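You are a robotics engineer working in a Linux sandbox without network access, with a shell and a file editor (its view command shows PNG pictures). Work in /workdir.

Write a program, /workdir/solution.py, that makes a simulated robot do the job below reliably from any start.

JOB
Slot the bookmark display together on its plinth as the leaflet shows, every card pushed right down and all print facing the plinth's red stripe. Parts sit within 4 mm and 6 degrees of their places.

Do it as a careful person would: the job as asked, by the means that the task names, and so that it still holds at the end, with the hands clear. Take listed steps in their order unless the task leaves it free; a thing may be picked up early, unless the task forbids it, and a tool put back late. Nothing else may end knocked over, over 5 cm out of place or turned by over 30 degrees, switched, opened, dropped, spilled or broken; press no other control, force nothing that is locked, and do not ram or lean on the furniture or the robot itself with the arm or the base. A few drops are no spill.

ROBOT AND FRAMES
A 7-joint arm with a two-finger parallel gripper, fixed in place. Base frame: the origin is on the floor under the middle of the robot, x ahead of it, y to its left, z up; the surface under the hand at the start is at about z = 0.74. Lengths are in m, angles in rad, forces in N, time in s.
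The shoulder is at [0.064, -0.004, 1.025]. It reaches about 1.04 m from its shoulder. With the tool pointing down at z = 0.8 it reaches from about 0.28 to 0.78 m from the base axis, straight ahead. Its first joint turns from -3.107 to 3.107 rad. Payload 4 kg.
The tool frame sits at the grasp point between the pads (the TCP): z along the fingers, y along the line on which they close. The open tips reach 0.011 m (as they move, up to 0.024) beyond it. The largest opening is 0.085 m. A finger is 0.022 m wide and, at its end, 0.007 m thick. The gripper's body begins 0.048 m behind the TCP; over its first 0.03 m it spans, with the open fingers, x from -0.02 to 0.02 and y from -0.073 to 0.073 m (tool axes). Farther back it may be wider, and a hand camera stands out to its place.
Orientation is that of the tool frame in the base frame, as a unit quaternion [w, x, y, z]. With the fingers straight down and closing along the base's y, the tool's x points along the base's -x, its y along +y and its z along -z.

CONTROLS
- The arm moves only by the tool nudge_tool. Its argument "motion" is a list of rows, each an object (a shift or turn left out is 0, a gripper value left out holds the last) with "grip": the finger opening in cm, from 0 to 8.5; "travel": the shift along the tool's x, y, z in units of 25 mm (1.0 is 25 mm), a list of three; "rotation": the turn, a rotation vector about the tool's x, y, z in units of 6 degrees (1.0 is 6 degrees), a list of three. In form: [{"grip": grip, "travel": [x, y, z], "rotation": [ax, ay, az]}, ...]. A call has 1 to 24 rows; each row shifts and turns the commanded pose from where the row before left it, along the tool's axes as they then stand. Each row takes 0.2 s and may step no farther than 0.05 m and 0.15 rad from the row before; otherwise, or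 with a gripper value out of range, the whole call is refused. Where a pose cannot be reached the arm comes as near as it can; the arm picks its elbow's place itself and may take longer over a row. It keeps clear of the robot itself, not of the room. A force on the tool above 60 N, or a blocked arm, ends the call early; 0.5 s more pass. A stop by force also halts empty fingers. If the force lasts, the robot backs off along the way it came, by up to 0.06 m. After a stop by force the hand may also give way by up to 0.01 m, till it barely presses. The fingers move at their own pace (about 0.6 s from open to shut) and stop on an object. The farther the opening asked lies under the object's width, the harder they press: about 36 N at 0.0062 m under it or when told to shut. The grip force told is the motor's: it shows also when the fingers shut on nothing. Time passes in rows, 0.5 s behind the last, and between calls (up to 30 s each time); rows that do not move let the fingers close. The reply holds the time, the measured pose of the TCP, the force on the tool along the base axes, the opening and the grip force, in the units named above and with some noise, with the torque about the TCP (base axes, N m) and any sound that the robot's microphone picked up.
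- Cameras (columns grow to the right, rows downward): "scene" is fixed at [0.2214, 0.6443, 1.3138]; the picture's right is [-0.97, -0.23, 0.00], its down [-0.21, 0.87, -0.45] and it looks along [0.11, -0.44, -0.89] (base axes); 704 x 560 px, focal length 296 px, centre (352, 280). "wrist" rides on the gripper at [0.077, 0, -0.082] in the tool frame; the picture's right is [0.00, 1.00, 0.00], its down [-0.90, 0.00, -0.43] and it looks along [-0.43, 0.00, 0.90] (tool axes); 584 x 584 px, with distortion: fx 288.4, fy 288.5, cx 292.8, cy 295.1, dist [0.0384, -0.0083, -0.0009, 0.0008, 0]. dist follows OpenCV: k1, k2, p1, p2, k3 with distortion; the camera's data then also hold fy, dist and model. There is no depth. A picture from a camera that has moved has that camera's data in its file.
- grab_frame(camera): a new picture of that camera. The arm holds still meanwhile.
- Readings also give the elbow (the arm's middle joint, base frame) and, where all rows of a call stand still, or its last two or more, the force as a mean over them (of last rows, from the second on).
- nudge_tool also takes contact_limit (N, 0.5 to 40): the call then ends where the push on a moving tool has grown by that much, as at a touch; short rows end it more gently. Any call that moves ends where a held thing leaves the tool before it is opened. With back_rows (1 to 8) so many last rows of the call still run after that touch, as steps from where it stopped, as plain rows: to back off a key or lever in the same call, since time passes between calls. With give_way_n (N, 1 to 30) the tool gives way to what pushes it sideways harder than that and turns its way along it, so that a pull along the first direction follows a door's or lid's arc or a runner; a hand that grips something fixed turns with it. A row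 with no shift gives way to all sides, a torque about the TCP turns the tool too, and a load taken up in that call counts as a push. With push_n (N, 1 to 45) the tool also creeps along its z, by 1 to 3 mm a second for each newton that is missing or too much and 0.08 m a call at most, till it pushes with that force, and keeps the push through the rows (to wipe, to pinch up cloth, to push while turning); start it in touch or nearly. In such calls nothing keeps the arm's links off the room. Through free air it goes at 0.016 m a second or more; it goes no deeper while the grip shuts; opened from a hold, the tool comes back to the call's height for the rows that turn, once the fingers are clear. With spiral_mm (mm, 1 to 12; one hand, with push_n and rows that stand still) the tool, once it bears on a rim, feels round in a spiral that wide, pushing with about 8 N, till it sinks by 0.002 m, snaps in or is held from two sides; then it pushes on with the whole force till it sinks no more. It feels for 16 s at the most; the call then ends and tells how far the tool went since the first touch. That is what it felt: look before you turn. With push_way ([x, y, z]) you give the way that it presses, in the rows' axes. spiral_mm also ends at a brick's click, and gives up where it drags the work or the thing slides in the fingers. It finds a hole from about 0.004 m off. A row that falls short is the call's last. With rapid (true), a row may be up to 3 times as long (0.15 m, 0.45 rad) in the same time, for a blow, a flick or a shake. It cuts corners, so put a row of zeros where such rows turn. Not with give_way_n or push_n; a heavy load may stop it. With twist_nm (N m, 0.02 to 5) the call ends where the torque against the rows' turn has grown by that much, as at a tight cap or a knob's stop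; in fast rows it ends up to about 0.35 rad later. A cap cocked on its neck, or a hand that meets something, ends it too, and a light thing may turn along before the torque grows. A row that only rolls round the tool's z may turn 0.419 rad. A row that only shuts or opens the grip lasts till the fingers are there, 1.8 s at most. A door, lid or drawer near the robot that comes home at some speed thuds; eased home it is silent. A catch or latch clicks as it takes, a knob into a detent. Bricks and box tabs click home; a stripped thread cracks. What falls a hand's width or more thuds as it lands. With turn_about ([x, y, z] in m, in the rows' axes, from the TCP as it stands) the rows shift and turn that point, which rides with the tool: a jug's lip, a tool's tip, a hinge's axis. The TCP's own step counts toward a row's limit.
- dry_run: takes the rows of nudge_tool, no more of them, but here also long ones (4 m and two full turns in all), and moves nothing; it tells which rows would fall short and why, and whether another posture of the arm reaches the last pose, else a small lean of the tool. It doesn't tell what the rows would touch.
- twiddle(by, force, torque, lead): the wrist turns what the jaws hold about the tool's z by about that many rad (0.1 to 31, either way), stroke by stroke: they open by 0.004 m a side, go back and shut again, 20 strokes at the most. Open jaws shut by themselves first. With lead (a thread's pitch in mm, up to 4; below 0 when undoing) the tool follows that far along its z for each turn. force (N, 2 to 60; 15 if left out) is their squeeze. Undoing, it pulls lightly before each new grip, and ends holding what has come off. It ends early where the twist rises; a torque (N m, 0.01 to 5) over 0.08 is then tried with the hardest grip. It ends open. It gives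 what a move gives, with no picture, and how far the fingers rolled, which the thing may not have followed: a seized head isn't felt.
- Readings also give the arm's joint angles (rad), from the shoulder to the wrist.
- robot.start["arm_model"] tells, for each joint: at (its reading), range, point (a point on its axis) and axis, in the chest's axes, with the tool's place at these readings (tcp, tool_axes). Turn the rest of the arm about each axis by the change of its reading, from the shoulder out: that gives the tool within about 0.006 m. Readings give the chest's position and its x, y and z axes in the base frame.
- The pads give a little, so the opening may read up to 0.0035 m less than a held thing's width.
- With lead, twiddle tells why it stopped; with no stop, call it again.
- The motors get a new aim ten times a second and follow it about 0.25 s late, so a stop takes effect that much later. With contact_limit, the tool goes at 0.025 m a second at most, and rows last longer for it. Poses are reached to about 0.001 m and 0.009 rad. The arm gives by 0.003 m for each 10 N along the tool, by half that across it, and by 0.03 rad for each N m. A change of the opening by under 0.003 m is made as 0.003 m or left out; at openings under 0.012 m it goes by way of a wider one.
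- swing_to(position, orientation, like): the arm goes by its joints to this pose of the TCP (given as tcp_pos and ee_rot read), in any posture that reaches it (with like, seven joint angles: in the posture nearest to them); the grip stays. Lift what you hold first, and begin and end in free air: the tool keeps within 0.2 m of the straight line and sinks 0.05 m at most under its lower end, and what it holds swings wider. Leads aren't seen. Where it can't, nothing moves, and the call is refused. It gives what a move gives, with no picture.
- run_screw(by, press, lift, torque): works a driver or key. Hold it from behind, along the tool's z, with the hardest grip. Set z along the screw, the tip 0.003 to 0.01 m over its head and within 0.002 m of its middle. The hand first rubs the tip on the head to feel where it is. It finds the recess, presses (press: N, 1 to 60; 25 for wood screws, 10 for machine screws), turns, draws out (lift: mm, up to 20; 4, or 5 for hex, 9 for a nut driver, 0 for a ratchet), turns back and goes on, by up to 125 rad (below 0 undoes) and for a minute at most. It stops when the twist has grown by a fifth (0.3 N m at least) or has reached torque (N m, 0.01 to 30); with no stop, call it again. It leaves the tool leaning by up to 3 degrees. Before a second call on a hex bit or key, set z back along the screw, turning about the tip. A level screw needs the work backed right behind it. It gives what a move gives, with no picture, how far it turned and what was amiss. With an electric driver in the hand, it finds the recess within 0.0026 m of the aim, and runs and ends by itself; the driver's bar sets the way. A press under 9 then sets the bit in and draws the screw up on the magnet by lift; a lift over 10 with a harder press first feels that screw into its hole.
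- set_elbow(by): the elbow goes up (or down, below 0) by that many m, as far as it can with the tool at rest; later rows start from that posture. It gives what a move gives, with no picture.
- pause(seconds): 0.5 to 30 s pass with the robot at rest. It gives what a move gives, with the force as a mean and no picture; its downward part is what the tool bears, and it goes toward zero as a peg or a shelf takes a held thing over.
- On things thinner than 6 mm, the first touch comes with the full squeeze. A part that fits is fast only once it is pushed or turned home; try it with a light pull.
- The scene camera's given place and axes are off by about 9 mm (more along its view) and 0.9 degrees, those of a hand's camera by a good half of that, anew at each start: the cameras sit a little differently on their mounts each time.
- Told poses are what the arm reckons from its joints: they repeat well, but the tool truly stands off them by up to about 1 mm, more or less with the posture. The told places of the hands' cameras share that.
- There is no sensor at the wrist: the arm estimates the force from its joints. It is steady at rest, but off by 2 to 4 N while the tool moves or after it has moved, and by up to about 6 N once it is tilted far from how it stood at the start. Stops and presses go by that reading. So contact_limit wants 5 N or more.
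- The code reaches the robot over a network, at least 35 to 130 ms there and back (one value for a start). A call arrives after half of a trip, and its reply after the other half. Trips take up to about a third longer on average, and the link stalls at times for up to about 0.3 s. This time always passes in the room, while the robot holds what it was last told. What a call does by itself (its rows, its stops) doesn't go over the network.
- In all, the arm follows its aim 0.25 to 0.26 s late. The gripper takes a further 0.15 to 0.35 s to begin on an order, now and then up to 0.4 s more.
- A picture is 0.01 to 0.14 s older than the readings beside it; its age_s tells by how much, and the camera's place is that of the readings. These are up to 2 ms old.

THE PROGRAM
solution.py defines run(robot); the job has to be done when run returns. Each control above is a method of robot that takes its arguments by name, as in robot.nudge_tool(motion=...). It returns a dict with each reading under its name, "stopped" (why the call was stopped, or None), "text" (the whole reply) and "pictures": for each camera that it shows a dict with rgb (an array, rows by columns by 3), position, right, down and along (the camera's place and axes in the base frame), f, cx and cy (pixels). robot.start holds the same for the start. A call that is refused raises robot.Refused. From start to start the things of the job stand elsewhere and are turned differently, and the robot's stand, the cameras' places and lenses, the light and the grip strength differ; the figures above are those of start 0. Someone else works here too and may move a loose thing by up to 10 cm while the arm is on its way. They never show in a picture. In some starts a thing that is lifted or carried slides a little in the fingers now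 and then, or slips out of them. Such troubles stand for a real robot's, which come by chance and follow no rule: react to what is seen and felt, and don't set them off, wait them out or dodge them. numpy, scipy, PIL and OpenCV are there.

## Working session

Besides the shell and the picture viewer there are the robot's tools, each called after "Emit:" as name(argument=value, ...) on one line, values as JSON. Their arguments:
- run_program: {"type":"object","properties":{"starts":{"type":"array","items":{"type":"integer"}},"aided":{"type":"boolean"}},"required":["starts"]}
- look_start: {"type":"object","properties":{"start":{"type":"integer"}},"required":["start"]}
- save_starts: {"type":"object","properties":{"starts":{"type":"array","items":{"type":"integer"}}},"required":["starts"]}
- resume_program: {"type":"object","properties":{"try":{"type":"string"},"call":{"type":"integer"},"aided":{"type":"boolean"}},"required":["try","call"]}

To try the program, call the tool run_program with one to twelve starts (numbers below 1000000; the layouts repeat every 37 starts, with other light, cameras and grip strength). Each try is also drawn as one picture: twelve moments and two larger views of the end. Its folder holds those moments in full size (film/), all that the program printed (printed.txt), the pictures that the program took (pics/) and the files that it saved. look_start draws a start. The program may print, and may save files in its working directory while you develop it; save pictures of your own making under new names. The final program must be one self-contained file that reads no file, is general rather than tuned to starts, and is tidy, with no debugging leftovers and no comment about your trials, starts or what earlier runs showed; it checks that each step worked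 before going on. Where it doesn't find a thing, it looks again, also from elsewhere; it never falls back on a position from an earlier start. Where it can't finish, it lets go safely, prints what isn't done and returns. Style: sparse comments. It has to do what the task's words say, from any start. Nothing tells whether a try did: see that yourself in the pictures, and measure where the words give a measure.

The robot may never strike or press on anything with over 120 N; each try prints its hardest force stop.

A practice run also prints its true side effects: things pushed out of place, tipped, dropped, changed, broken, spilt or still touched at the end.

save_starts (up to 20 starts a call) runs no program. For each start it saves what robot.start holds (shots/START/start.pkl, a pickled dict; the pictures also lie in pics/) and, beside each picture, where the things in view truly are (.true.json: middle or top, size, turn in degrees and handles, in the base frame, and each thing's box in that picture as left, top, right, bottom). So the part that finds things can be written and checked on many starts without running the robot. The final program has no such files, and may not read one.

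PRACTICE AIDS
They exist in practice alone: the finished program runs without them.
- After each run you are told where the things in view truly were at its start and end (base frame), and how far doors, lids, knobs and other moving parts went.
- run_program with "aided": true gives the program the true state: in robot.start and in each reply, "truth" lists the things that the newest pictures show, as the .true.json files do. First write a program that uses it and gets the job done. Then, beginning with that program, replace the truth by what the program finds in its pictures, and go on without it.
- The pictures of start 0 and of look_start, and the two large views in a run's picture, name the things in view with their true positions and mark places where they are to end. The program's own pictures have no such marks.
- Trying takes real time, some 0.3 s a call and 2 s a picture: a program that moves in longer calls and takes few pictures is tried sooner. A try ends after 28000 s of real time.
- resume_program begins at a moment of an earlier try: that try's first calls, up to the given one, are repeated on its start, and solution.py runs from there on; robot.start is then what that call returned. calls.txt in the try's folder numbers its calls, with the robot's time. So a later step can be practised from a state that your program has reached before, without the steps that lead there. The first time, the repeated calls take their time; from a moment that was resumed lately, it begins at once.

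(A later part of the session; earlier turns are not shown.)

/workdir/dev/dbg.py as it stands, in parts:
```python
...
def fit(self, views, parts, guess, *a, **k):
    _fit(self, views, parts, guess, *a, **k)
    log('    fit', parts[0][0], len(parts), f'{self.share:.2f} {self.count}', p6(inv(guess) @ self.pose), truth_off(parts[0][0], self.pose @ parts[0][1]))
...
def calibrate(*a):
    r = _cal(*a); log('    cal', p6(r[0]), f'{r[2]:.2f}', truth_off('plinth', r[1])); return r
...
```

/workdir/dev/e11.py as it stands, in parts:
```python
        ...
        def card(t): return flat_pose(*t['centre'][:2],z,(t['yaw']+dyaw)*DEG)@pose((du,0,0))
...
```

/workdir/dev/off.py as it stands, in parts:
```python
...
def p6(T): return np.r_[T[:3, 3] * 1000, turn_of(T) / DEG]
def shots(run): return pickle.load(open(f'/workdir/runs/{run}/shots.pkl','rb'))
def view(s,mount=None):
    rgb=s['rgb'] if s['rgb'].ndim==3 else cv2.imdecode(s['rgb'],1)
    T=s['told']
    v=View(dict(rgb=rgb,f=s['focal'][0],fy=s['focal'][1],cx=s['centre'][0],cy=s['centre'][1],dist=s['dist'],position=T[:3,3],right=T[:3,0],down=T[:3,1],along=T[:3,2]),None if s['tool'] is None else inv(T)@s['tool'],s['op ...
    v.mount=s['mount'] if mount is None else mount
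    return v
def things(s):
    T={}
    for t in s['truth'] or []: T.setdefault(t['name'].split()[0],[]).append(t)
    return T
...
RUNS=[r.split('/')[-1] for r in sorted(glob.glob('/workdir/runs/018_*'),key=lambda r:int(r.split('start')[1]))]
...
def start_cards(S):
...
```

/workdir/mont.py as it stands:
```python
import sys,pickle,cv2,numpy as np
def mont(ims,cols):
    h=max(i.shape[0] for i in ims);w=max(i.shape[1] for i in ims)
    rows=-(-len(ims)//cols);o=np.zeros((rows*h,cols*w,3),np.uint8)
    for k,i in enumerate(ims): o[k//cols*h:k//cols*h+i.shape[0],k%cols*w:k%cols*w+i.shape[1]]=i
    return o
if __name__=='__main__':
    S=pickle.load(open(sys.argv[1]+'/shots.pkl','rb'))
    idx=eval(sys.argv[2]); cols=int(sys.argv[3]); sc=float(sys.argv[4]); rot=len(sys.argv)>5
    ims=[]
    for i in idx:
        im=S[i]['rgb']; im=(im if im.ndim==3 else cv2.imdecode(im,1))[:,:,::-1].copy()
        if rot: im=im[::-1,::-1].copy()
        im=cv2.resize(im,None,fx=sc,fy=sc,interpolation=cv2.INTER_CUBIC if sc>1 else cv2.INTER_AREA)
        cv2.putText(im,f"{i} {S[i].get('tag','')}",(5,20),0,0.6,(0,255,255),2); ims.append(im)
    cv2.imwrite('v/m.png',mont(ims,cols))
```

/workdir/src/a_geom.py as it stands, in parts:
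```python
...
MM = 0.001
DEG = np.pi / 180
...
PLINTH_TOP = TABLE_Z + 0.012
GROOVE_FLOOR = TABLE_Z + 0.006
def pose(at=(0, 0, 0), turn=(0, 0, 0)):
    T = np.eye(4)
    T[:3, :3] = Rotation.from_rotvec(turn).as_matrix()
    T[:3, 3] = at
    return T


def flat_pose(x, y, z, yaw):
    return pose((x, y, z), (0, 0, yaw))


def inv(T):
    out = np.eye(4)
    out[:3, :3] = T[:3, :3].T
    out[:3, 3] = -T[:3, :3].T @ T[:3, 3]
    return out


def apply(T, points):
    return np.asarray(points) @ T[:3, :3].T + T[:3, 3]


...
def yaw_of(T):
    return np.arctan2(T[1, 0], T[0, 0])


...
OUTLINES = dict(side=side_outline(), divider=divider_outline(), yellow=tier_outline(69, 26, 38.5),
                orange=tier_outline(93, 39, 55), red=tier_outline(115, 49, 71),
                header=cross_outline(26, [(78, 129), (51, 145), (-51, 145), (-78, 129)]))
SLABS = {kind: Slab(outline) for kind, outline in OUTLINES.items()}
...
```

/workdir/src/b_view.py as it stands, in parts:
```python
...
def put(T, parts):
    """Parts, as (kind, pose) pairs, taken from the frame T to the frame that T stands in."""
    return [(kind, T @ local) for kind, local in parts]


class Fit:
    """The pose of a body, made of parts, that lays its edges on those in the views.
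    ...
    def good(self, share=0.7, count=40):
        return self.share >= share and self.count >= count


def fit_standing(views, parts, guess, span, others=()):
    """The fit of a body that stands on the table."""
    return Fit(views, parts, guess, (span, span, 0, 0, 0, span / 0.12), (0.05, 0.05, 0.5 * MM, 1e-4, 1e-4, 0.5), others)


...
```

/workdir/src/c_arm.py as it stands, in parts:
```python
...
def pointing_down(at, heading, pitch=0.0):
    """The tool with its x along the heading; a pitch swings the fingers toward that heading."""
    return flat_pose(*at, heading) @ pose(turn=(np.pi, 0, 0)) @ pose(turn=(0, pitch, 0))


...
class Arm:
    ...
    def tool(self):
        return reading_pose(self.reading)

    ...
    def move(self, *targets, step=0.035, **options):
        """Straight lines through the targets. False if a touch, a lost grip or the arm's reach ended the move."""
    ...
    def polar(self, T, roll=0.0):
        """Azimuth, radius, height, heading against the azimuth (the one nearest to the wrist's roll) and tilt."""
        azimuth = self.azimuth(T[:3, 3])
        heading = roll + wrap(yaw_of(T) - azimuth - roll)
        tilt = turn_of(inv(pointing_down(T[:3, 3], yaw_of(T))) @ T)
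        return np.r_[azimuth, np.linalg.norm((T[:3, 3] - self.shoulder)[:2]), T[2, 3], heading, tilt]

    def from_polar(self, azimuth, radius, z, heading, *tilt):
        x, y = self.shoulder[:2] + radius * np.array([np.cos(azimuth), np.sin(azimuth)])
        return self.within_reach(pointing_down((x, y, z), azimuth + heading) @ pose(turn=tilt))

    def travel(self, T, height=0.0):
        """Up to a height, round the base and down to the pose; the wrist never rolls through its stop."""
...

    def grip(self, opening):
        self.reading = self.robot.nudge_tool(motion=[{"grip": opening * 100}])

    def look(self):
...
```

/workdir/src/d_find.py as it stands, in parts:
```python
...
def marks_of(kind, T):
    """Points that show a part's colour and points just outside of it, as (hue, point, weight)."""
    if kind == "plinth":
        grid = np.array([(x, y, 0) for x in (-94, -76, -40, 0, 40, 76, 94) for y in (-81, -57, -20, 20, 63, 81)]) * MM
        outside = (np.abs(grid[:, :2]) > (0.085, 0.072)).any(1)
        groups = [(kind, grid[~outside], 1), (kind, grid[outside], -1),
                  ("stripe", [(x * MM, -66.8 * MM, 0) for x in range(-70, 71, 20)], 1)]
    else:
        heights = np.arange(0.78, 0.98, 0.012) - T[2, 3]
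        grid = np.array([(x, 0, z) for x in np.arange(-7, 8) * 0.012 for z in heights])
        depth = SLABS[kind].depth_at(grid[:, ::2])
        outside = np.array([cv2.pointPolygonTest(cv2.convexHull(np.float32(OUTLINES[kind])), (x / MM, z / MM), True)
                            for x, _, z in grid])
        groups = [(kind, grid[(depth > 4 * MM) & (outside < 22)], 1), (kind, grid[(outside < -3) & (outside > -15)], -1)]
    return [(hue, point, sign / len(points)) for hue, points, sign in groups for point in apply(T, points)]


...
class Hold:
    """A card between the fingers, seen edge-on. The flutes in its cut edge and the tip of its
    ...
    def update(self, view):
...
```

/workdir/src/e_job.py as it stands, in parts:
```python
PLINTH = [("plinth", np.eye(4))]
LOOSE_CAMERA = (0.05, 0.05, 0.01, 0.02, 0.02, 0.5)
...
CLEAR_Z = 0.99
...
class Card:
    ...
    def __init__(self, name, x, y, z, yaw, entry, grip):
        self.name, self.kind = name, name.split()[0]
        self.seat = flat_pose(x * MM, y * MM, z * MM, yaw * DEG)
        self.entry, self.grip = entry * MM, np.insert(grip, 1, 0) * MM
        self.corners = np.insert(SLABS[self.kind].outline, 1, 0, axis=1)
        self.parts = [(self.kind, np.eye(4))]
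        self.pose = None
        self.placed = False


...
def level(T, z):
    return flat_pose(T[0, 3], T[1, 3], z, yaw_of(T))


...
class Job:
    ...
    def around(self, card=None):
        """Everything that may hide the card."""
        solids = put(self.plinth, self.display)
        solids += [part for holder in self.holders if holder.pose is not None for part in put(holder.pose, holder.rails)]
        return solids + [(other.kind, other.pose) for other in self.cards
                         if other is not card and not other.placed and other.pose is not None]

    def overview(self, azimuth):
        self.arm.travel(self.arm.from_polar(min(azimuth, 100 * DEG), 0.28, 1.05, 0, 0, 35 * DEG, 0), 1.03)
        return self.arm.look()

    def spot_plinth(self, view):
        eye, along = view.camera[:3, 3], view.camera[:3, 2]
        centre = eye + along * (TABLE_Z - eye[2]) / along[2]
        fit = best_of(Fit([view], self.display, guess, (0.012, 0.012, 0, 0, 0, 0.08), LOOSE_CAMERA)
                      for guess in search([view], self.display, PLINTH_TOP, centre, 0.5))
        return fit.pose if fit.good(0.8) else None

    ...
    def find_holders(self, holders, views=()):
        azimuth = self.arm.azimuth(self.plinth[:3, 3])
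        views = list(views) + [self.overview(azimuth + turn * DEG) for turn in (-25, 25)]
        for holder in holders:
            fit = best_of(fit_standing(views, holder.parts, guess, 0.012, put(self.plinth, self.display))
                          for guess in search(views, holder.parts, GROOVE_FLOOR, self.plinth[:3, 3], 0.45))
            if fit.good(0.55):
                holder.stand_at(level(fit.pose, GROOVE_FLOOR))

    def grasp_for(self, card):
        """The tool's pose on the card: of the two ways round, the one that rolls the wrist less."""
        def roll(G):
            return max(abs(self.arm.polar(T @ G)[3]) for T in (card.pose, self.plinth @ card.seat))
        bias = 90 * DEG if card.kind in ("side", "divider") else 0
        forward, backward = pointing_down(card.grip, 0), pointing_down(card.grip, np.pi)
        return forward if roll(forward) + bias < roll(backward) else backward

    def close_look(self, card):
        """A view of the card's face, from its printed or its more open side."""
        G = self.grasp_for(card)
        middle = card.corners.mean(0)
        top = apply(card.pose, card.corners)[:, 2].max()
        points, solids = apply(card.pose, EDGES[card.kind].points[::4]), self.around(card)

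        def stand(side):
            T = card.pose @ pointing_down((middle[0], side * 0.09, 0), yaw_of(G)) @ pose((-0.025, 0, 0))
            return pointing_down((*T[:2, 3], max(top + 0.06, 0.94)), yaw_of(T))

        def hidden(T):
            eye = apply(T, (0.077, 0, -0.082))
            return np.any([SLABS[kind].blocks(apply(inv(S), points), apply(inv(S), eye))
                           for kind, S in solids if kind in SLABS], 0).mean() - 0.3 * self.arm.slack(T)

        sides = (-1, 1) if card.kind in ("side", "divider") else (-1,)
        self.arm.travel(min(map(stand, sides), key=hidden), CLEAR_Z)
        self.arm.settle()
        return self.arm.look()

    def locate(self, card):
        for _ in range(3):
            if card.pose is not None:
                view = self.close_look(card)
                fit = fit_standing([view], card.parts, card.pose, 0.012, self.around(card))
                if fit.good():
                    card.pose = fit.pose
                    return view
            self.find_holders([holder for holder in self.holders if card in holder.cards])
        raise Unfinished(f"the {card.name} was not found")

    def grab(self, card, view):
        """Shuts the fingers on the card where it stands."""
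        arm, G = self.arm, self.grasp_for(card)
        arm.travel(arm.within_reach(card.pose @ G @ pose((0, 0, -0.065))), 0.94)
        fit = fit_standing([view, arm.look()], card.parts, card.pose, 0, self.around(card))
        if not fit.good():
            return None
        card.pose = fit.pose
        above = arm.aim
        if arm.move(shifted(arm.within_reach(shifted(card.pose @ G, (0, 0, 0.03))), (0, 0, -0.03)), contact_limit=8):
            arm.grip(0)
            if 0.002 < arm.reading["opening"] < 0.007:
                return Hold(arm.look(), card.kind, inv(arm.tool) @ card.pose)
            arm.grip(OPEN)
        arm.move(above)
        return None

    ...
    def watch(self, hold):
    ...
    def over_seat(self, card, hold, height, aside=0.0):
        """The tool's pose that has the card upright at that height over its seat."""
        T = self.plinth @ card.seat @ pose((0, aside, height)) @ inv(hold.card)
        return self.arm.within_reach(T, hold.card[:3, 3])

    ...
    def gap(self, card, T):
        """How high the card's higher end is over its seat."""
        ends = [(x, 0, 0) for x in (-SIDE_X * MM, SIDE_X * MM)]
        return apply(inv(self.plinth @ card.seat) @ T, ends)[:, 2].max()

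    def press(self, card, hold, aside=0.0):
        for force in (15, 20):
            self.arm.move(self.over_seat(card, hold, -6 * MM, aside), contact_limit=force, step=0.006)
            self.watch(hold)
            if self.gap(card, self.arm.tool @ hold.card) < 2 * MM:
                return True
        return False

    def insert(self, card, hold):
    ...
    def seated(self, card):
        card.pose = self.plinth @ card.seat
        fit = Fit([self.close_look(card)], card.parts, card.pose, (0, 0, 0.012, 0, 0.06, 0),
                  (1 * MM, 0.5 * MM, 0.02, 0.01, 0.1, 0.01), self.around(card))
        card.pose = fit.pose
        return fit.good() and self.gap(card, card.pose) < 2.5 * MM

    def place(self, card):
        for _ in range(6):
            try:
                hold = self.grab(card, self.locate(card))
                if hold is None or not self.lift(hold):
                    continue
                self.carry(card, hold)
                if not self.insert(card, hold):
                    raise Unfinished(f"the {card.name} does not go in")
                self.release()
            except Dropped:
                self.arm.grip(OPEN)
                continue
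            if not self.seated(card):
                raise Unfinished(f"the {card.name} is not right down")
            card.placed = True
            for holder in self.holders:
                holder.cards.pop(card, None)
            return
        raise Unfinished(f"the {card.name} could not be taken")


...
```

View /workdir/v/m.png

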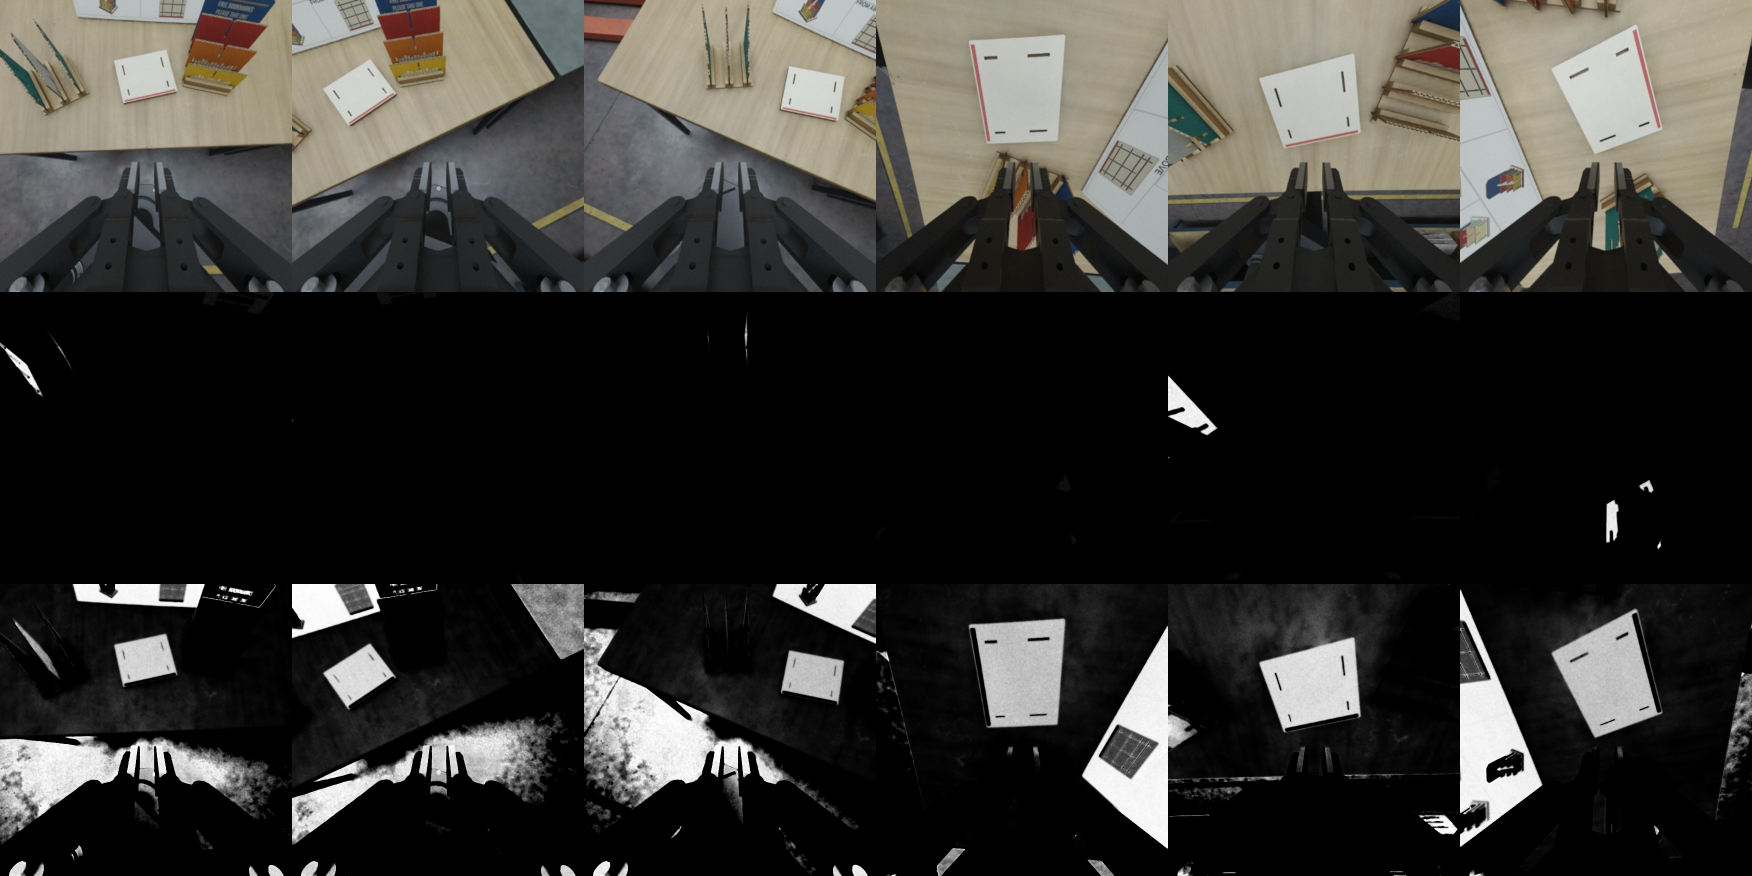

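```bash
cd /workdir && cat > /tmp/t7.py <<'E'
exec(open('/workdir/dev/off.py').read())
from multiprocessing import Pool
SE=dict(yellow=flat_pose(0,-.048,0,0),orange=flat_pose(0,-.009,0,0),red=flat_pose(0,.029,0,0),divider=flat_pose(0,0,0,np.pi/2),header=flat_pose(0,.049,.056,0))
def card_from(t):
    k=t['name'].split()[0]
    o=SLABS[k].outline; mid=(o.min(0)+o.max(0))/2
    return flat_pose(*t['centre'][:2],0.746-o[:,1].min(),(t['yaw']+(90 if k in('side','divider') else 0))*DEG)@pose((-mid[0],0,0))
def one(run):
    S=shots(run); res=[]
    t=things(S[1])['display'][0]; P=flat_pose(*t['centre'][:2],PLINTH_TOP,t['yaw']*DEG)
    V=[view(S[i],np.eye(4)) for i in (1,3,4,5)]
    for span in (0.02,0.006):
        F=[Fit([v],PLINTH,P,(span,span,span,0,0,0),LOOSE_CAMERA) for v in V]
        m,P,mis=calibrate(V,[f.pose for f in F])
        for v in V: v.mount=m
    cards,_=start_cards(S); placed=[]; ns=0
    for i,s in enumerate(S):
        if not s['tag'].startswith('ref') or i+3>=len(S) or not S[i+3]['tag'].startswith('in'): continue
        k=s['tag'].split()[1]; v=view(s,m)
        j=min(range(len(cards)),key=lambda j:np.linalg.norm(cards[j][1][:2,3]-v.tool[:2,3])); C=cards.pop(j)[1]
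        others=cards+[('rails',flat_pose(*T[:2,3],GROOVE_FLOOR,yaw_of(T))) for T in [C]+[c[1] for c in cards]]+put(P,placed)
        seat=SE.get(k) if k!='side' else flat_pose((0.062,-0.062)[ns],0,0,np.pi/2); ns+=k=='side'
        L,O=view(S[i-2],m),view(S[i-1],m); me=[(k,np.eye(4))]
        f1=fit_standing([L],me,C,0.012,others); f2=fit_standing([L,O],me,f1.pose,0,others); f3=fit_standing([L,O,v],me,f2.pose,0,others)
        fo=fit_standing([O],me,f2.pose,0,others); fr=fit_standing([v],me,f2.pose,0,others)
        vi=view(S[i+3],m); vh=view(S[i+2],m); out=[]
        for f in (f1,f2,f3):
            h=Hold(v,k,inv(v.tool)@f.pose); h.update(vi)
            if f is f1:
                fp=fit_standing([vi],PLINTH,P,0.008,put(P,placed)+[(k,vi.tool@h.card)]); fd=fit_standing([vi],PLINTH+placed,P,0.008,[(k,vi.tool@h.card)])
                P=level(fp.pose,PLINTH_TOP)
            out.append(p6(inv(P@seat)@vi.tool@h.card))
        out.append(p6(inv(level(fd.pose,PLINTH_TOP)@seat)@vi.tool@h.card))
        res.append((run,k,np.array(out),[f1.share,f2.share,fo.share,fr.share,fp.share,fd.share],[f1.count,fo.count,fr.count,fp.count,fd.count],(f1.pose[2,3]-C[2,3])*1e3))
        placed.append((k,seat))
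    return res
cv2.setNumThreads(1)
with Pool(2) as p: R=sum(p.map(one,RUNS),[])
pickle.dump(R,open('/tmp/R.pkl','wb'))
np.set_printoptions(precision=2)
for k in OUTLINES:
    Q=[r for r in R if r[1]==k and abs(r[2][0][2])<4]
    A=np.array([r[2] for r in Q]); print(k,len(A),'share min',np.min([r[3] for r in Q],0),'count min',np.min([r[4] for r in Q],0),'dz',np.mean([r[5] for r in Q]).round(2))
    for j in range(4): print('   ',j,'mean',A[:,j].mean(0),'std',A[:,j].std(0))
E
OMP_NUM_THREADS=1 python /tmp/t7.py
```

```text
side 22 share min [0.82 0.77 0.68 0.5  0.91 0.71] count min [216 171 121 115 204] dz -0.73
    0 mean [ 0.06  0.08 -0.82 -0.02 -0.07  0.03] std [0.39 0.53 0.44 0.15 0.19 0.24]
    1 mean [ 0.02  0.08 -0.94 -0.02 -0.06  0.03] std [0.4  0.53 0.63 0.15 0.22 0.24]
    2 mean [ 0.04  0.08 -0.93 -0.02 -0.07  0.03] std [0.41 0.53 0.52 0.15 0.22 0.24]
    3 mean [ 0.04  0.07 -0.93 -0.02 -0.07  0.04] std [0.41 0.53 0.52 0.15 0.22 0.23]
divider 7 share min [0.72 0.64 0.54 0.57 0.99 0.66] count min [338 130 111  78 859] dz -0.23
    0 mean [-0.05 -0.07 -0.14 -0.02 -0.12 -0.06] std [0.57 0.97 1.11 0.18 0.51 0.39]
    1 mean [-0.1  -0.07 -0.31 -0.02 -0.11 -0.06] std [0.6  0.97 1.26 0.18 0.49 0.39]
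    2 mean [-0.11 -0.08 -0.35 -0.02 -0.09 -0.06] std [0.62 0.97 1.46 0.18 0.49 0.39]
    3 mean [ 0.02  0.   -0.35 -0.02 -0.09 -0.07] std [0.6  0.99 1.46 0.18 0.49 0.46]
yellow 10 share min [0.81 0.79 0.74 0.74 0.96 0.63] count min [243 116 100 170 387] dz -0.39
    0 mean [-0.06 -0.07 -0.11  0.04 -0.08 -0.08] std [0.6  0.62 0.52 0.18 0.48 0.26]
    1 mean [-0.05 -0.07  0.09  0.04 -0.08 -0.08] std [0.58 0.62 0.74 0.18 0.48 0.26]
    2 mean [-0.05 -0.07  0.15  0.04 -0.09 -0.08] std [0.6  0.62 0.91 0.18 0.51 0.26]
    3 mean [-0.03 -0.05  0.15  0.04 -0.09 -0.08] std [0.55 0.62 0.91 0.18 0.51 0.27]
orange 9 share min [0.8  0.65 0.54 0.51 0.97 0.52] count min [300 132 118 116 566] dz -0.63
    0 mean [-0.    0.16 -0.51  0.04  0.05 -0.01] std [0.61 0.49 0.41 0.16 0.28 0.29]
    1 mean [-0.01  0.16 -0.6   0.04  0.04 -0.01] std [0.6  0.49 0.59 0.16 0.3  0.29]
    2 mean [ 0.    0.16 -0.46  0.04  0.02 -0.01] std [0.59 0.49 0.65 0.16 0.31 0.29]
    3 mean [ 0.01  0.15 -0.46  0.04  0.02 -0.04] std [0.47 0.5  0.65 0.16 0.31 0.27]
red 8 share min [0.78 0.7  0.67 0.57 0.95 0.6 ] count min [351 158 136  98 794] dz -0.85
    0 mean [-0.34  0.19 -0.85  0.04 -0.01 -0.  ] std [0.47 0.67 0.4  0.13 0.19 0.22]
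    1 mean [-0.33  0.19 -1.1   0.04 -0.04 -0.  ] std [0.47 0.68 0.53 0.13 0.2  0.22]
    2 mean [-0.37  0.19 -1.14  0.04 -0.01 -0.  ] std [0.49 0.68 0.72 0.13 0.21 0.22]
    3 mean [-0.14  0.15 -1.14  0.04 -0.01 -0.04] std [0.26 0.66 0.72 0.13 0.21 0.2 ]
header 7 share min [0.63 0.6  0.51 0.44 0.82 0.77] count min [ 210  157  153  108 1214] dz -1.1
    0 mean [-0.34  0.34 -1.46  0.12  0.03 -0.07] std [0.4  0.74 0.59 0.21 0.34 0.29]
    1 mean [-0.32  0.34 -1.69  0.12  0.03 -0.07] std [0.43 0.74 0.73 0.21 0.27 0.29]
    2 mean [-0.34  0.34 -1.74  0.12  0.03 -0.07] std [0.43 0.74 0.7  0.21 0.26 0.29]
    3 mean [-0.3   0.52 -1.74  0.12  0.03 -0.11] std [0.39 0.62 0.7  0.21 0.26 0.31]
```

```bash
cd /workdir && sed -n 28,40p runs/020_start0/calls.txt; cat > solution.py <<'E'
def run(robot):
    s=robot.start; print(s['tcp_pos'],s['wrist_force'])
    r=robot.nudge_tool(motion=[{}]*3,push_n=15,spiral_mm=3)
    print(r['text'][:900])
    r=robot.pause(seconds=0.5); print(r['tcp_pos'],r['wrist_force'])
E
```

```text
28 64.4 s nudge_tool
29 67.0 s nudge_tool
30 67.0 s grab_frame
31 74.3 s nudge_tool
32 74.3 s grab_frame
33 75.5 s nudge_tool
34 77.2 s nudge_tool
35 77.2 s grab_frame
36 78.6 s nudge_tool
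37 78.6 s grab_frame
38 80.6 s nudge_tool
39 80.6 s grab_frame
40 81.8 s nudge_tool
```

Emit:
resume_program(try="020_start0", call=34)

```text
start 0: the program ran to its end; ended at 81 s after 2 calls; force stops 0; side effects: cd side0 is still touched; picture: runs/021_start0/film.png
truly, at the start (base frame, m): display plinth middle [0.407, 0.468, 0.746], turned 134.0 degrees; yellow tier card middle [0.576, 0.238, 0.781], turned -26.0 degrees; orange tier card middle [0.597, 0.282, 0.793], turned -26.0 degrees; red tier card middle [0.618, 0.325, 0.804], turned -26.0 degrees; header card middle [0.639, 0.368, 0.818], turned -26.0 degrees; side card middle [0.334, 0.633, 0.809], turned -13.0 degrees; side card middle [0.226, 0.658, 0.809], turned -13.0 degrees; divider card middle [0.278, 0.635, 0.813], turned -13.0 degrees; grooved card holder middle [0.608, 0.303, 0.753], turned -26.0 degrees; grooved card holder middle [0.28, 0.645, 0.753], turned 77.0 degrees; bookmark display leaflet middle [0.572, 0.691, 0.873], turned -41.0 degrees
truly, at the end (base frame, m): display plinth middle [0.408, 0.469, 0.746], turned 135.0 degrees; header card middle [0.639, 0.368, 0.818], turned -26.0 degrees; side card middle [0.365, 0.513, 0.804], turned 135.0 degrees; side card middle [0.226, 0.658, 0.809], turned -13.0 degrees; divider card middle [0.277, 0.636, 0.813], turned -13.0 degrees; grooved card holder middle [0.28, 0.645, 0.753], turned 77.0 degrees; bookmark display leaflet middle [0.572, 0.691, 0.873], turned -41.0 degrees; grooved card holder middle [0.608, 0.303, 0.753], turned -26.0 degrees
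[0.3573, 0.5066, 0.826] [-0.4, -0.6, 1.9]
time: 79.7
tcp_pos: [0.3574, 0.5059, 0.8189]
ee_rot: [0.001, 0.925, 0.38, -0.003]
wrist_force: [0.2, 1.0, 1.1]
mean force: [-1.24, -0.99, 8.24]
ft_torque: [-0.69, 0.18, 0.08]
opening: 0.0039
grasp_force: 32.0
joint angles: [1.072, 0.873, 0.072, 1.26, -0.066, 1.018, -0.211]
elbow: [0.2191, 0.28, 1.295]
joints allow a turn about the tool's z of: [3.316, -3.84]
the tool went since the first touch: [0.0002, -0.0005, -0.0073]
chest position: [0.0, -0.0001, 1.0248]
chest axes: [[1.0, 0.0, 0.0], [0.0, 1.0, 0.0], [0.0, 0.0, 1.0]]
stopped in row 3: it sank and bears again, or is held from two sides; the commanded pose is now the measured one
[0.3574, 0.506, 0.8188] [0.2, 0.8, 0.9]
```

```bash
cd /workdir && python - <<'E'
s=open('src/e_job.py').read()
def rep(a,b,cnt=1):
    global s
    assert a in s,a
    s=s.replace(a,b)
rep('''        views = list(views) + [self.overview(azimuth + turn * DEG) for turn in (-25, 25)]
''','''        views = [*views, self.crossview(-1), self.overview(azimuth - 25 * DEG),
                 self.overview(azimuth + 25 * DEG), self.crossview(1)]
''')
rep('''    def spot_plinth(self, view):''','''    def crossview(self, side):
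        """A view from over the plinth, to its left or right."""
        azimuth, radius = self.arm.polar(self.plinth)[:2]
        self.arm.travel(self.arm.from_polar(azimuth, radius - 0.05, 1.05, side * 85 * DEG, 0, 30 * DEG, 0), 1.03)
        return self.arm.look()

    def spot_plinth(self, view):''')
rep('''        """The tool's pose on the card: of the two ways round, the one that rolls the wrist less."""
        def roll(G):
            return max(abs(self.arm.polar(T @ G)[3]) for T in (card.pose, self.plinth @ card.seat))
        bias = 90 * DEG if card.kind in ("side", "divider") else 0
        forward, backward = pointing_down(card.grip, 0), pointing_down(card.grip, np.pi)
        return forward if roll(forward) + bias < roll(backward) else backward
''','''        """The tool's pose on the card: the camera over its tall end, or else the way round that rolls the wrist less."""
        return min((pointing_down(card.grip, heading) for heading in ((0, np.pi) if card.printed else (0,))),
                   key=lambda G: max(abs(self.arm.polar(T @ G)[3]) for T in (card.pose, self.plinth @ card.seat)))
''')
rep('''        self.parts = [(self.kind, np.eye(4))]
''','''        self.parts = [(self.kind, np.eye(4))]
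        self.printed = self.kind not in ("side", "divider")
''')
rep('''        sides = (-1, 1) if card.kind in ("side", "divider") else (-1,)
        self.arm.travel(min(map(stand, sides), key=hidden), CLEAR_Z)
''','''        self.arm.travel(min(map(stand, (-1,) if card.printed else (-1, 1)), key=hidden), CLEAR_Z)
''')
rep('''                if fit.good():
                    card.pose = fit.pose
                    return view
''','''                if fit.good(0.55):
                    card.pose = level(fit.pose, card.pose[2, 3])
                    return
''')
rep('''    def grab(self, card, view):''','''    def grab(self, card):''')
rep('''        fit = fit_standing([view, arm.look()], card.parts, card.pose, 0, self.around(card))
        if not fit.good():
            return None
        card.pose = fit.pose
''','''        if not fit_standing([arm.look()], card.parts, card.pose, 0, self.around(card)).good(0.4):
            return None
''')
rep('''                hold = self.grab(card, self.locate(card))
''','''                self.locate(card)
                hold = self.grab(card)
''')
rep('''        if fit.good():
            self.plinth = level(fit.pose, PLINTH_TOP)
        return fit.good()
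''','''        if fit.good(0.5):
            self.plinth = level(fit.pose, PLINTH_TOP)
        return fit.good(0.5)
''')
rep('''        for force in (15, 20):
            self.arm.move(self.over_seat(card, hold, -6 * MM, aside), contact_limit=force, step=0.006)
            self.watch(hold)
            if self.gap(card, self.arm.tool @ hold.card) < 2 * MM:
                return True
        return False
''','''        """Pushes the card down; where it catches, feels round for the slots."""
        for feel in (False, True, False):
            if feel:
                self.arm.feel_down(15, 2.5)
            else:
                self.arm.move(self.over_seat(card, hold, -6 * MM, aside), contact_limit=15, step=0.006)
            self.watch(hold)
            if self.gap(card, self.arm.tool @ hold.card) < 1.5 * MM:
                return True
        return False
''')
rep('''        return fit.good() and self.gap''','''        return fit.good(0.5) and self.gap''')
open('src/e_job.py','w').write(s)
s=open('src/c_arm.py').read()
rep('''    def grip(self, opening):''','''    def feel_down(self, force, spiral_mm):
        way = self.aim[:3, :3].T @ (0, 0, -1)
        self.reading = self.robot.nudge_tool(motion=[{}] * 3, push_n=force, push_way=way.tolist(), spiral_mm=spiral_mm)
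        self.aim = self.tool

    def grip(self, opening):''')
open('src/c_arm.py','w').write(s)
s=open('src/d_find.py').read()
rep('''    return [(hue, point, sign / len(points)) for hue, points, sign in groups for point in apply(T, points)]''',
'''    trust = 0.25 if kind == "divider" else 1
    return [(hue, point, trust * sign / len(points)) for hue, points, sign in groups for point in apply(T, points)]''')
open('src/d_find.py','w').write(s)
E
./mk
```

```text
(no output)
```

Emit:
run_program(starts=[0,27,34,19], aided=true)

```text
start 0: the program ran to its end; ended at 176 s after 92 calls; force stops 0; side effects: none; picture: runs/022_start0/film.png
truly, at the start (base frame, m): display plinth middle [0.407, 0.468, 0.746], turned 134.0 degrees; yellow tier card middle [0.576, 0.238, 0.781], turned -26.0 degrees; orange tier card middle [0.597, 0.282, 0.793], turned -26.0 degrees; red tier card middle [0.618, 0.325, 0.804], turned -26.0 degrees; header card middle [0.639, 0.368, 0.818], turned -26.0 degrees; side card middle [0.334, 0.633, 0.809], turned -13.0 degrees; side card middle [0.226, 0.658, 0.809], turned -13.0 degrees; divider card middle [0.278, 0.635, 0.813], turned -13.0 degrees; grooved card holder middle [0.608, 0.303, 0.753], turned -26.0 degrees; grooved card holder middle [0.28, 0.645, 0.753], turned 77.0 degrees; bookmark display leaflet middle [0.572, 0.691, 0.873], turned -41.0 degrees
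truly, at the end (base frame, m): display plinth middle [0.403, 0.466, 0.746], turned 135.0 degrees; yellow tier card middle [0.576, 0.238, 0.781], turned -26.0 degrees; orange tier card middle [0.597, 0.282, 0.793], turned -26.0 degrees; red tier card middle [0.618, 0.325, 0.804], turned -26.0 degrees; header card middle [0.639, 0.368, 0.818], turned -26.0 degrees; side card middle [0.359, 0.51, 0.804], turned 135.0 degrees; side card middle [0.446, 0.422, 0.804], turned 135.0 degrees; divider card middle [0.278, 0.635, 0.813], turned -12.0 degrees
  no press side card 2 call 69
  stop ['press', 'g', 'insert'] stopped in row 3: it sank and bears again, or is held from t call 77
  no seated side card 2 call 84
Not done: the side card 2 is not right down
t 175.9 calls 92

start 27: the program ran to its end; ended at 382 s after 220 calls; force stops 0; side effects: none; picture: runs/022_start27/film.png
truly, at the start (base frame, m): display plinth middle [0.488, 0.399, 0.746], turned -34.0 degrees; yellow tier card middle [0.597, 0.24, 0.781], turned -61.0 degrees; orange tier card middle [0.639, 0.264, 0.793], turned -61.0 degrees; red tier card middle [0.681, 0.287, 0.804], turned -61.0 degrees; header card middle [0.723, 0.31, 0.818], turned -61.0 degrees; side card middle [0.333, 0.564, 0.809], turned -18.0 degrees; side card middle [0.228, 0.597, 0.809], turned -18.0 degrees; divider card middle [0.277, 0.571, 0.813], turned -18.0 degrees; grooved card holder middle [0.28, 0.58, 0.753], turned 72.0 degrees
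truly, at the end (base frame, m): display plinth middle [0.488, 0.399, 0.746], turned -34.0 degrees; yellow tier card middle [0.46, 0.36, 0.787], turned -34.0 degrees; orange tier card middle [0.483, 0.392, 0.799], turned -34.0 degrees; red tier card middle [0.504, 0.424, 0.81], turned -34.0 degrees; header card middle [0.673, 0.287, 0.768], turned -60.0 degrees; side card middle [0.539, 0.364, 0.804], turned -34.0 degrees; side card middle [0.437, 0.435, 0.804], turned -35.0 degrees; divider card middle [0.482, 0.392, 0.819], turned -34.0 degrees
  stop ['close_look', 'locate', 'g'] None call 20
  no lift header call 166
  no lift header call 180
  stop ['close_look', 'locate', 'g'] None call 192
  stop ['close_look', 'locate', 'g'] None call 203
Not done: the header was not found
t 381.7 calls 220

start 34: the program ran to its end; ended at 476 s after 207 calls; force stops 0; side effects: cd middle is still touched; cd divider is still touched; picture: runs/022_start34/film.png
truly, at the start (base frame, m): display plinth middle [0.279, 0.36, 0.746], turned 144.0 degrees; yellow tier card middle [0.45, 0.262, 0.781], turned -49.0 degrees; orange tier card middle [0.486, 0.294, 0.793], turned -49.0 degrees; red tier card middle [0.522, 0.325, 0.804], turned -49.0 degrees; header card middle [0.558, 0.357, 0.818], turned -49.0 degrees; side card middle [0.158, 0.524, 0.809], turned -50.0 degrees; side card middle [0.088, 0.608, 0.809], turned -50.0 degrees; divider card middle [0.115, 0.56, 0.813], turned -50.0 degrees; grooved card holder middle [0.123, 0.566, 0.753], turned 40.0 degrees
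truly, at the end (base frame, m): display plinth middle [0.288, 0.362, 0.746], turned 142.0 degrees; yellow tier card middle [0.316, 0.399, 0.787], turned 142.0 degrees; orange tier card middle [0.292, 0.369, 0.799], turned 142.0 degrees; red tier card middle [0.269, 0.339, 0.81], turned 142.0 degrees; header card middle [0.558, 0.356, 0.818], turned -49.0 degrees; side card middle [0.238, 0.4, 0.804], turned 142.0 degrees; side card middle [0.336, 0.323, 0.804], turned 142.0 degrees; divider card middle [0.293, 0.37, 0.823], turned 142.0 degrees; grooved card holder middle [0.504, 0.31, 0.753], turned -49.0 degrees; grooved card holder middle [0.124, 0.565, 0.753], turned 40.0 degrees; bookmark display leaflet middle [0.4, 0.66, 0.873], turned -28.0 degrees
  stop ['close_look', 'locate', 'g'] None call 20
  stop ['press', 'g', 'insert'] stopped in row 3: it sank and bears again, or is held from t call 38
  no press divider call 162
  no press divider call 171
  no press divider call 180
  no press divider call 189
  no press divider call 198
  no press divider call 207
Not done: the divider does not go in
t 475.8 calls 207

start 19: the program ran to its end; ended at 165 s after 98 calls; force stops 0; side effects: none; picture: runs/022_start19/film.png
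truly, at the start (base frame, m): display plinth middle [0.293, 0.464, 0.746], turned -131.0 degrees; yellow tier card middle [0.469, 0.339, 0.781], turned -35.0 degrees; orange tier card middle [0.497, 0.378, 0.793], turned -35.0 degrees; red tier card middle [0.524, 0.418, 0.804], turned -35.0 degrees; header card middle [0.551, 0.457, 0.818], turned -35.0 degrees; side card middle [0.273, 0.655, 0.809], turned -51.0 degrees; side card middle [0.204, 0.741, 0.809], turned -51.0 degrees; divider card middle [0.23, 0.692, 0.813], turned -51.0 degrees
truly, at the end (base frame, m): display plinth middle [0.294, 0.464, 0.746], turned -131.0 degrees; yellow tier card middle [0.469, 0.339, 0.781], turned -35.0 degrees; orange tier card middle [0.497, 0.378, 0.793], turned -35.0 degrees; red tier card middle [0.524, 0.418, 0.804], turned -35.0 degrees; header card middle [0.551, 0.457, 0.818], turned -35.0 degrees; side card middle [0.253, 0.417, 0.804], turned -131.0 degrees; side card middle [0.208, 0.745, 0.809], turned -53.0 degrees; divider card middle [0.233, 0.696, 0.813], turned -53.0 degrees; grooved card holder middle [0.51, 0.398, 0.753], turned -35.0 degrees
  no grab side card 2 call 49
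  no grab side card 2 call 56
  no grab side card 2 call 63
  no grab side card 2 call 70
  no grab side card 2 call 77
  no lift side card 2 call 91
Not done: the side card 2 could not be taken
t 165.2 calls 98
```

```bash
cd /workdir && sed -n '/===== side card 2/,$p' runs/022_start0/log.txt | cut -c1-170 | head -70; echo ------19; sed -n '/===== side card 2/,$p' runs/022_start19/log.txt | cut -c1-170 | head -60
```

```text
===== side card 2
[17] close_look<locate<g t=97.8 call=47
    fit side 1 0.91 377 [-0.6 -1.1 -0.5 -0.   0.   0.6] true[-1.   0.3  0. ] yaw -0.3 tilt 0/0
  locate -> None
[18] grab<g<place t=99.4 call=49
    fit side 1 0.73 192 [ 0.3  0.5  0.3 -0.  -0.  -0.4] true[-1.3 -0.2 -0.8] yaw 0.2 tilt 0/0
[19] grab<g<place t=104.0 call=52
  grab -> ok
[20] watch<lift<g t=105.3 call=54
    hold 1.00 n=69 [-0.3  0.2 -0.1] true[-0.6  0.5 -0. ] yaw -0.2 tilt 0/0
  lift -> True
[21] watch<sight<g t=114.2 call=57
    hold 0.86 n=69 [-0.1 14.5  7.5] true[-1.6 -0.6 10.9] yaw 0.1 tilt 7/0
    fit plinth 2 0.87 794 [-0.1  0.7 -0.2  0.  -0.   0.1] true[0.4 0.  0.2] yaw -0.1 tilt 0/0
  sight -> True
  carry -> None
[22] watch<sight<g t=120.7 call=59
    hold 0.84 n=69 [-0.6 15.   7.3] true[-0.4 -0.2 10.9] yaw -0.1 tilt 0/7
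    fit plinth 2 0.82 524 [ 0.4 -0.1 -0.7  0.  -0.  -0.2] true[0.  0.1 0.7] yaw 0.0 tilt 0/0
  sight -> True
[23] watch<press<g t=123.9 call=63
    hold 0.85 n=69 [-0.8 15.2  7.5] true[-0.8 -0.6 11.6] yaw -0.1 tilt 0/7
    gap 2.2 F [-1.5 -1.6 13.4]
[24] watch<press<g t=140.8 call=65
    hold 0.83 n=69 [-2.3 14.8  7. ] true[ 0.5 -0.5 10.2] yaw 0.6 tilt 1/7
    gap 3.5 F [ 1.  -0.5  6.8]
[25] watch<press<g t=142.7 call=68
    hold 0.83 n=69 [-1.6  6.4  0.9] true[ 0.1 -0.2  0.8] yaw -0.4 tilt 7/7
    gap 18.8 F [ 1.4 -0.6 20. ]
  press -> False
[26] watch<sight<g t=145.0 call=71
    hold 0.80 n=69 [-1.6  6.6  0.6] true[-0.1 -0.4  2.1] yaw 0.4 tilt 0/0
    fit plinth 2 0.79 400 [-0.4  1.3 -0.3  0.  -0.   0.8] true[ 0.4 -1.2  0.3] yaw -0.8 tilt 0/0
  sight -> True
    nudge_tool 4 15 tcp [0.4419, 0.4151, 0.835] F [-1.3, 1.0, -0.1] o 0.0039 STOP stopped in row 4: the force on the tool changed by as much as was asked; the commanded p
[27] watch<press<g t=148.2 call=75
    hold 0.85 n=69 [-1.4  5.6  0.8] true[ 0.2 -0.6  1.3] yaw -0.3 tilt 1/1
    gap 10.6 F [-0.3  0.9  0.2]
    nudge_tool 3 None tcp [0.4385, 0.4137, 0.824] F [-0.2, 1.0, 1.3] o 0.0039 STOP stopped in row 3: it sank and bears again, or is held from two sides; the commanded pos
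[28] watch<press<g t=155.4 call=78
    hold 0.79 n=69 [-1.2  5.4 -0.1] true[ 0.  -0.7  0.4] yaw -0.2 tilt 0/0
    gap -1.0 F [-0.3  0.7  1.1]
  press -> True
[29] close_look<seated<g t=161.9 call=84
    fit side 1 0.46 451 [ 2.5 -0.3  1.2 -1.1  2.  -0.6] true[ 1.  -2.3 -1.7] yaw -0.1 tilt 2/0
  seated -> False
[30] overview t=171.1 call=87
[31] overview t=173.5 call=89
[32] overview t=175.9 call=91
[33] scene t=175.9 call=92
------19
===== side card 2
[17] close_look<locate<g t=95.6 call=45
    fit side 1 0.92 371 [-1.6 -0.3 -0.9  0.  -0.  -0.3] true[ 0.6 -1.2  0.4] yaw 0.4 tilt 0/0
  locate -> None
[18] grab<g<place t=97.5 call=47
    fit side 1 0.83 212 [-0.4 -0.1 -0.2  0.   0.   0. ] true[ 1.  -1.1 -0.3] yaw 0.3 tilt 0/0
    nudge_tool 2 8 tcp [0.2096, 0.7485, 0.8326] F [-1.1, 1.8, -1.2] o 0.014 STOP stopped in row 2: the force on the tool changed by as much as was asked; the commanded po
  grab -> None
[19] close_look<locate<g t=105.2 call=52
    fit side 1 0.90 372 [ 0.5 -1.2 -1.2  0.  -0.  -0.1] true[ 0.9 -0.7  0.7] yaw 0.5 tilt 0/0
  locate -> None
[20] grab<g<place t=107.0 call=54
    fit side 1 0.86 215 [-0.1  0.4 -0.2 -0.   0.   0.1] true[ 1.  -1.1 -0.3] yaw 0.4 tilt 0/0
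    nudge_tool 2 8 tcp [0.2095, 0.7473, 0.8308] F [-0.2, 1.1, -0.2] o 0.014 STOP stopped in row 2: the force on the tool changed by as much as was asked; the commanded po
  grab -> None
[21] close_look<locate<g t=114.7 call=59
    fit side 1 0.91 372 [ 0.7 -0.1 -1.   0.  -0.   0.1] true[ 0.9 -1.2  0.5] yaw -0.6 tilt 0/1
  locate -> None
[22] grab<g<place t=116.4 call=61
    fit side 1 0.82 213 [-0.   0.  -0.2 -0.   0.  -0.4] true[ 1.  -1.3 -0.3] yaw -0.3 tilt 0/1
    nudge_tool 2 8 tcp [0.2113, 0.7481, 0.8304] F [-0.1, 1.0, 1.2] o 0.014 STOP stopped in row 2: the force on the tool changed by as much as was asked; the commanded pos
  grab -> None
[23] close_look<locate<g t=124.2 call=66
    fit side 1 0.89 372 [ 1.3 -3.  -1.3  0.  -0.  -0.8] true[ 0.6 -0.3  0.8] yaw 0.2 tilt 0/0
  locate -> None
[24] grab<g<place t=126.0 call=68
    fit side 1 0.82 212 [-0.3  0.2 -0.   0.  -0.   0.1] true[ 0.8 -0.5 -0.5] yaw 0.2 tilt 0/0
    nudge_tool 2 8 tcp [0.2145, 0.7465, 0.8332] F [-0.1, 1.2, -0.2] o 0.014 STOP stopped in row 2: the force on the tool changed by as much as was asked; the commanded po
  grab -> None
[25] close_look<locate<g t=133.5 call=73
    fit side 1 0.92 372 [ 0.7 -0.6 -1.1  0.  -0.  -0. ] true[ 0.  -1.1  0.6] yaw 0.2 tilt 0/0
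  locate -> None
[26] grab<g<place t=135.3 call=75
    fit side 1 0.83 213 [-0.4 -0.2 -0.2  0.   0.   0.1] true[ 0.4 -0.9 -0.3] yaw 0.2 tilt 0/0
    nudge_tool 2 8 tcp [0.2144, 0.7466, 0.8305] F [0.1, 1.0, -0.1] o 0.014 STOP stopped in row 2: the force on the tool changed by as much as was asked; the commanded pos
  grab -> None
[27] close_look<locate<g t=143.2 call=80
    fit side 1 0.91 372 [ 0.9 -2.1 -1.3  0.  -0.  -0.4] true[ 0.1 -1.   0.8] yaw 0.7 tilt 0/0
  locate -> None
[28] grab<g<place t=144.9 call=82
    fit side 1 0.84 216 [-0.1 -0.4 -0.1  0.  -0.   0.2] true[ 0.2 -0.6 -0.4] yaw 0.5 tilt 0/0
[29] grab<g<place t=149.3 call=85
  grab -> ok
[30] watch<lift<g t=150.6 call=87
    hold 0.62 n=83 [3.  2.4 4.1] true[-2.4 -1.   4.7] yaw 0.7 tilt 7/6
    nudge_tool 1 8 tcp [0.2179, 0.7446, 0.8488] F [-0.9, -0.2, 2.4] o 0.0039 STOP stopped in row 1: the force on the tool changed by as much as was asked; the commanded p
  lift -> False
[31] overview t=160.3 call=93
[32] overview t=162.8 call=95
[33] overview t=165.2 call=97
[34] scene t=165.2 call=98
```

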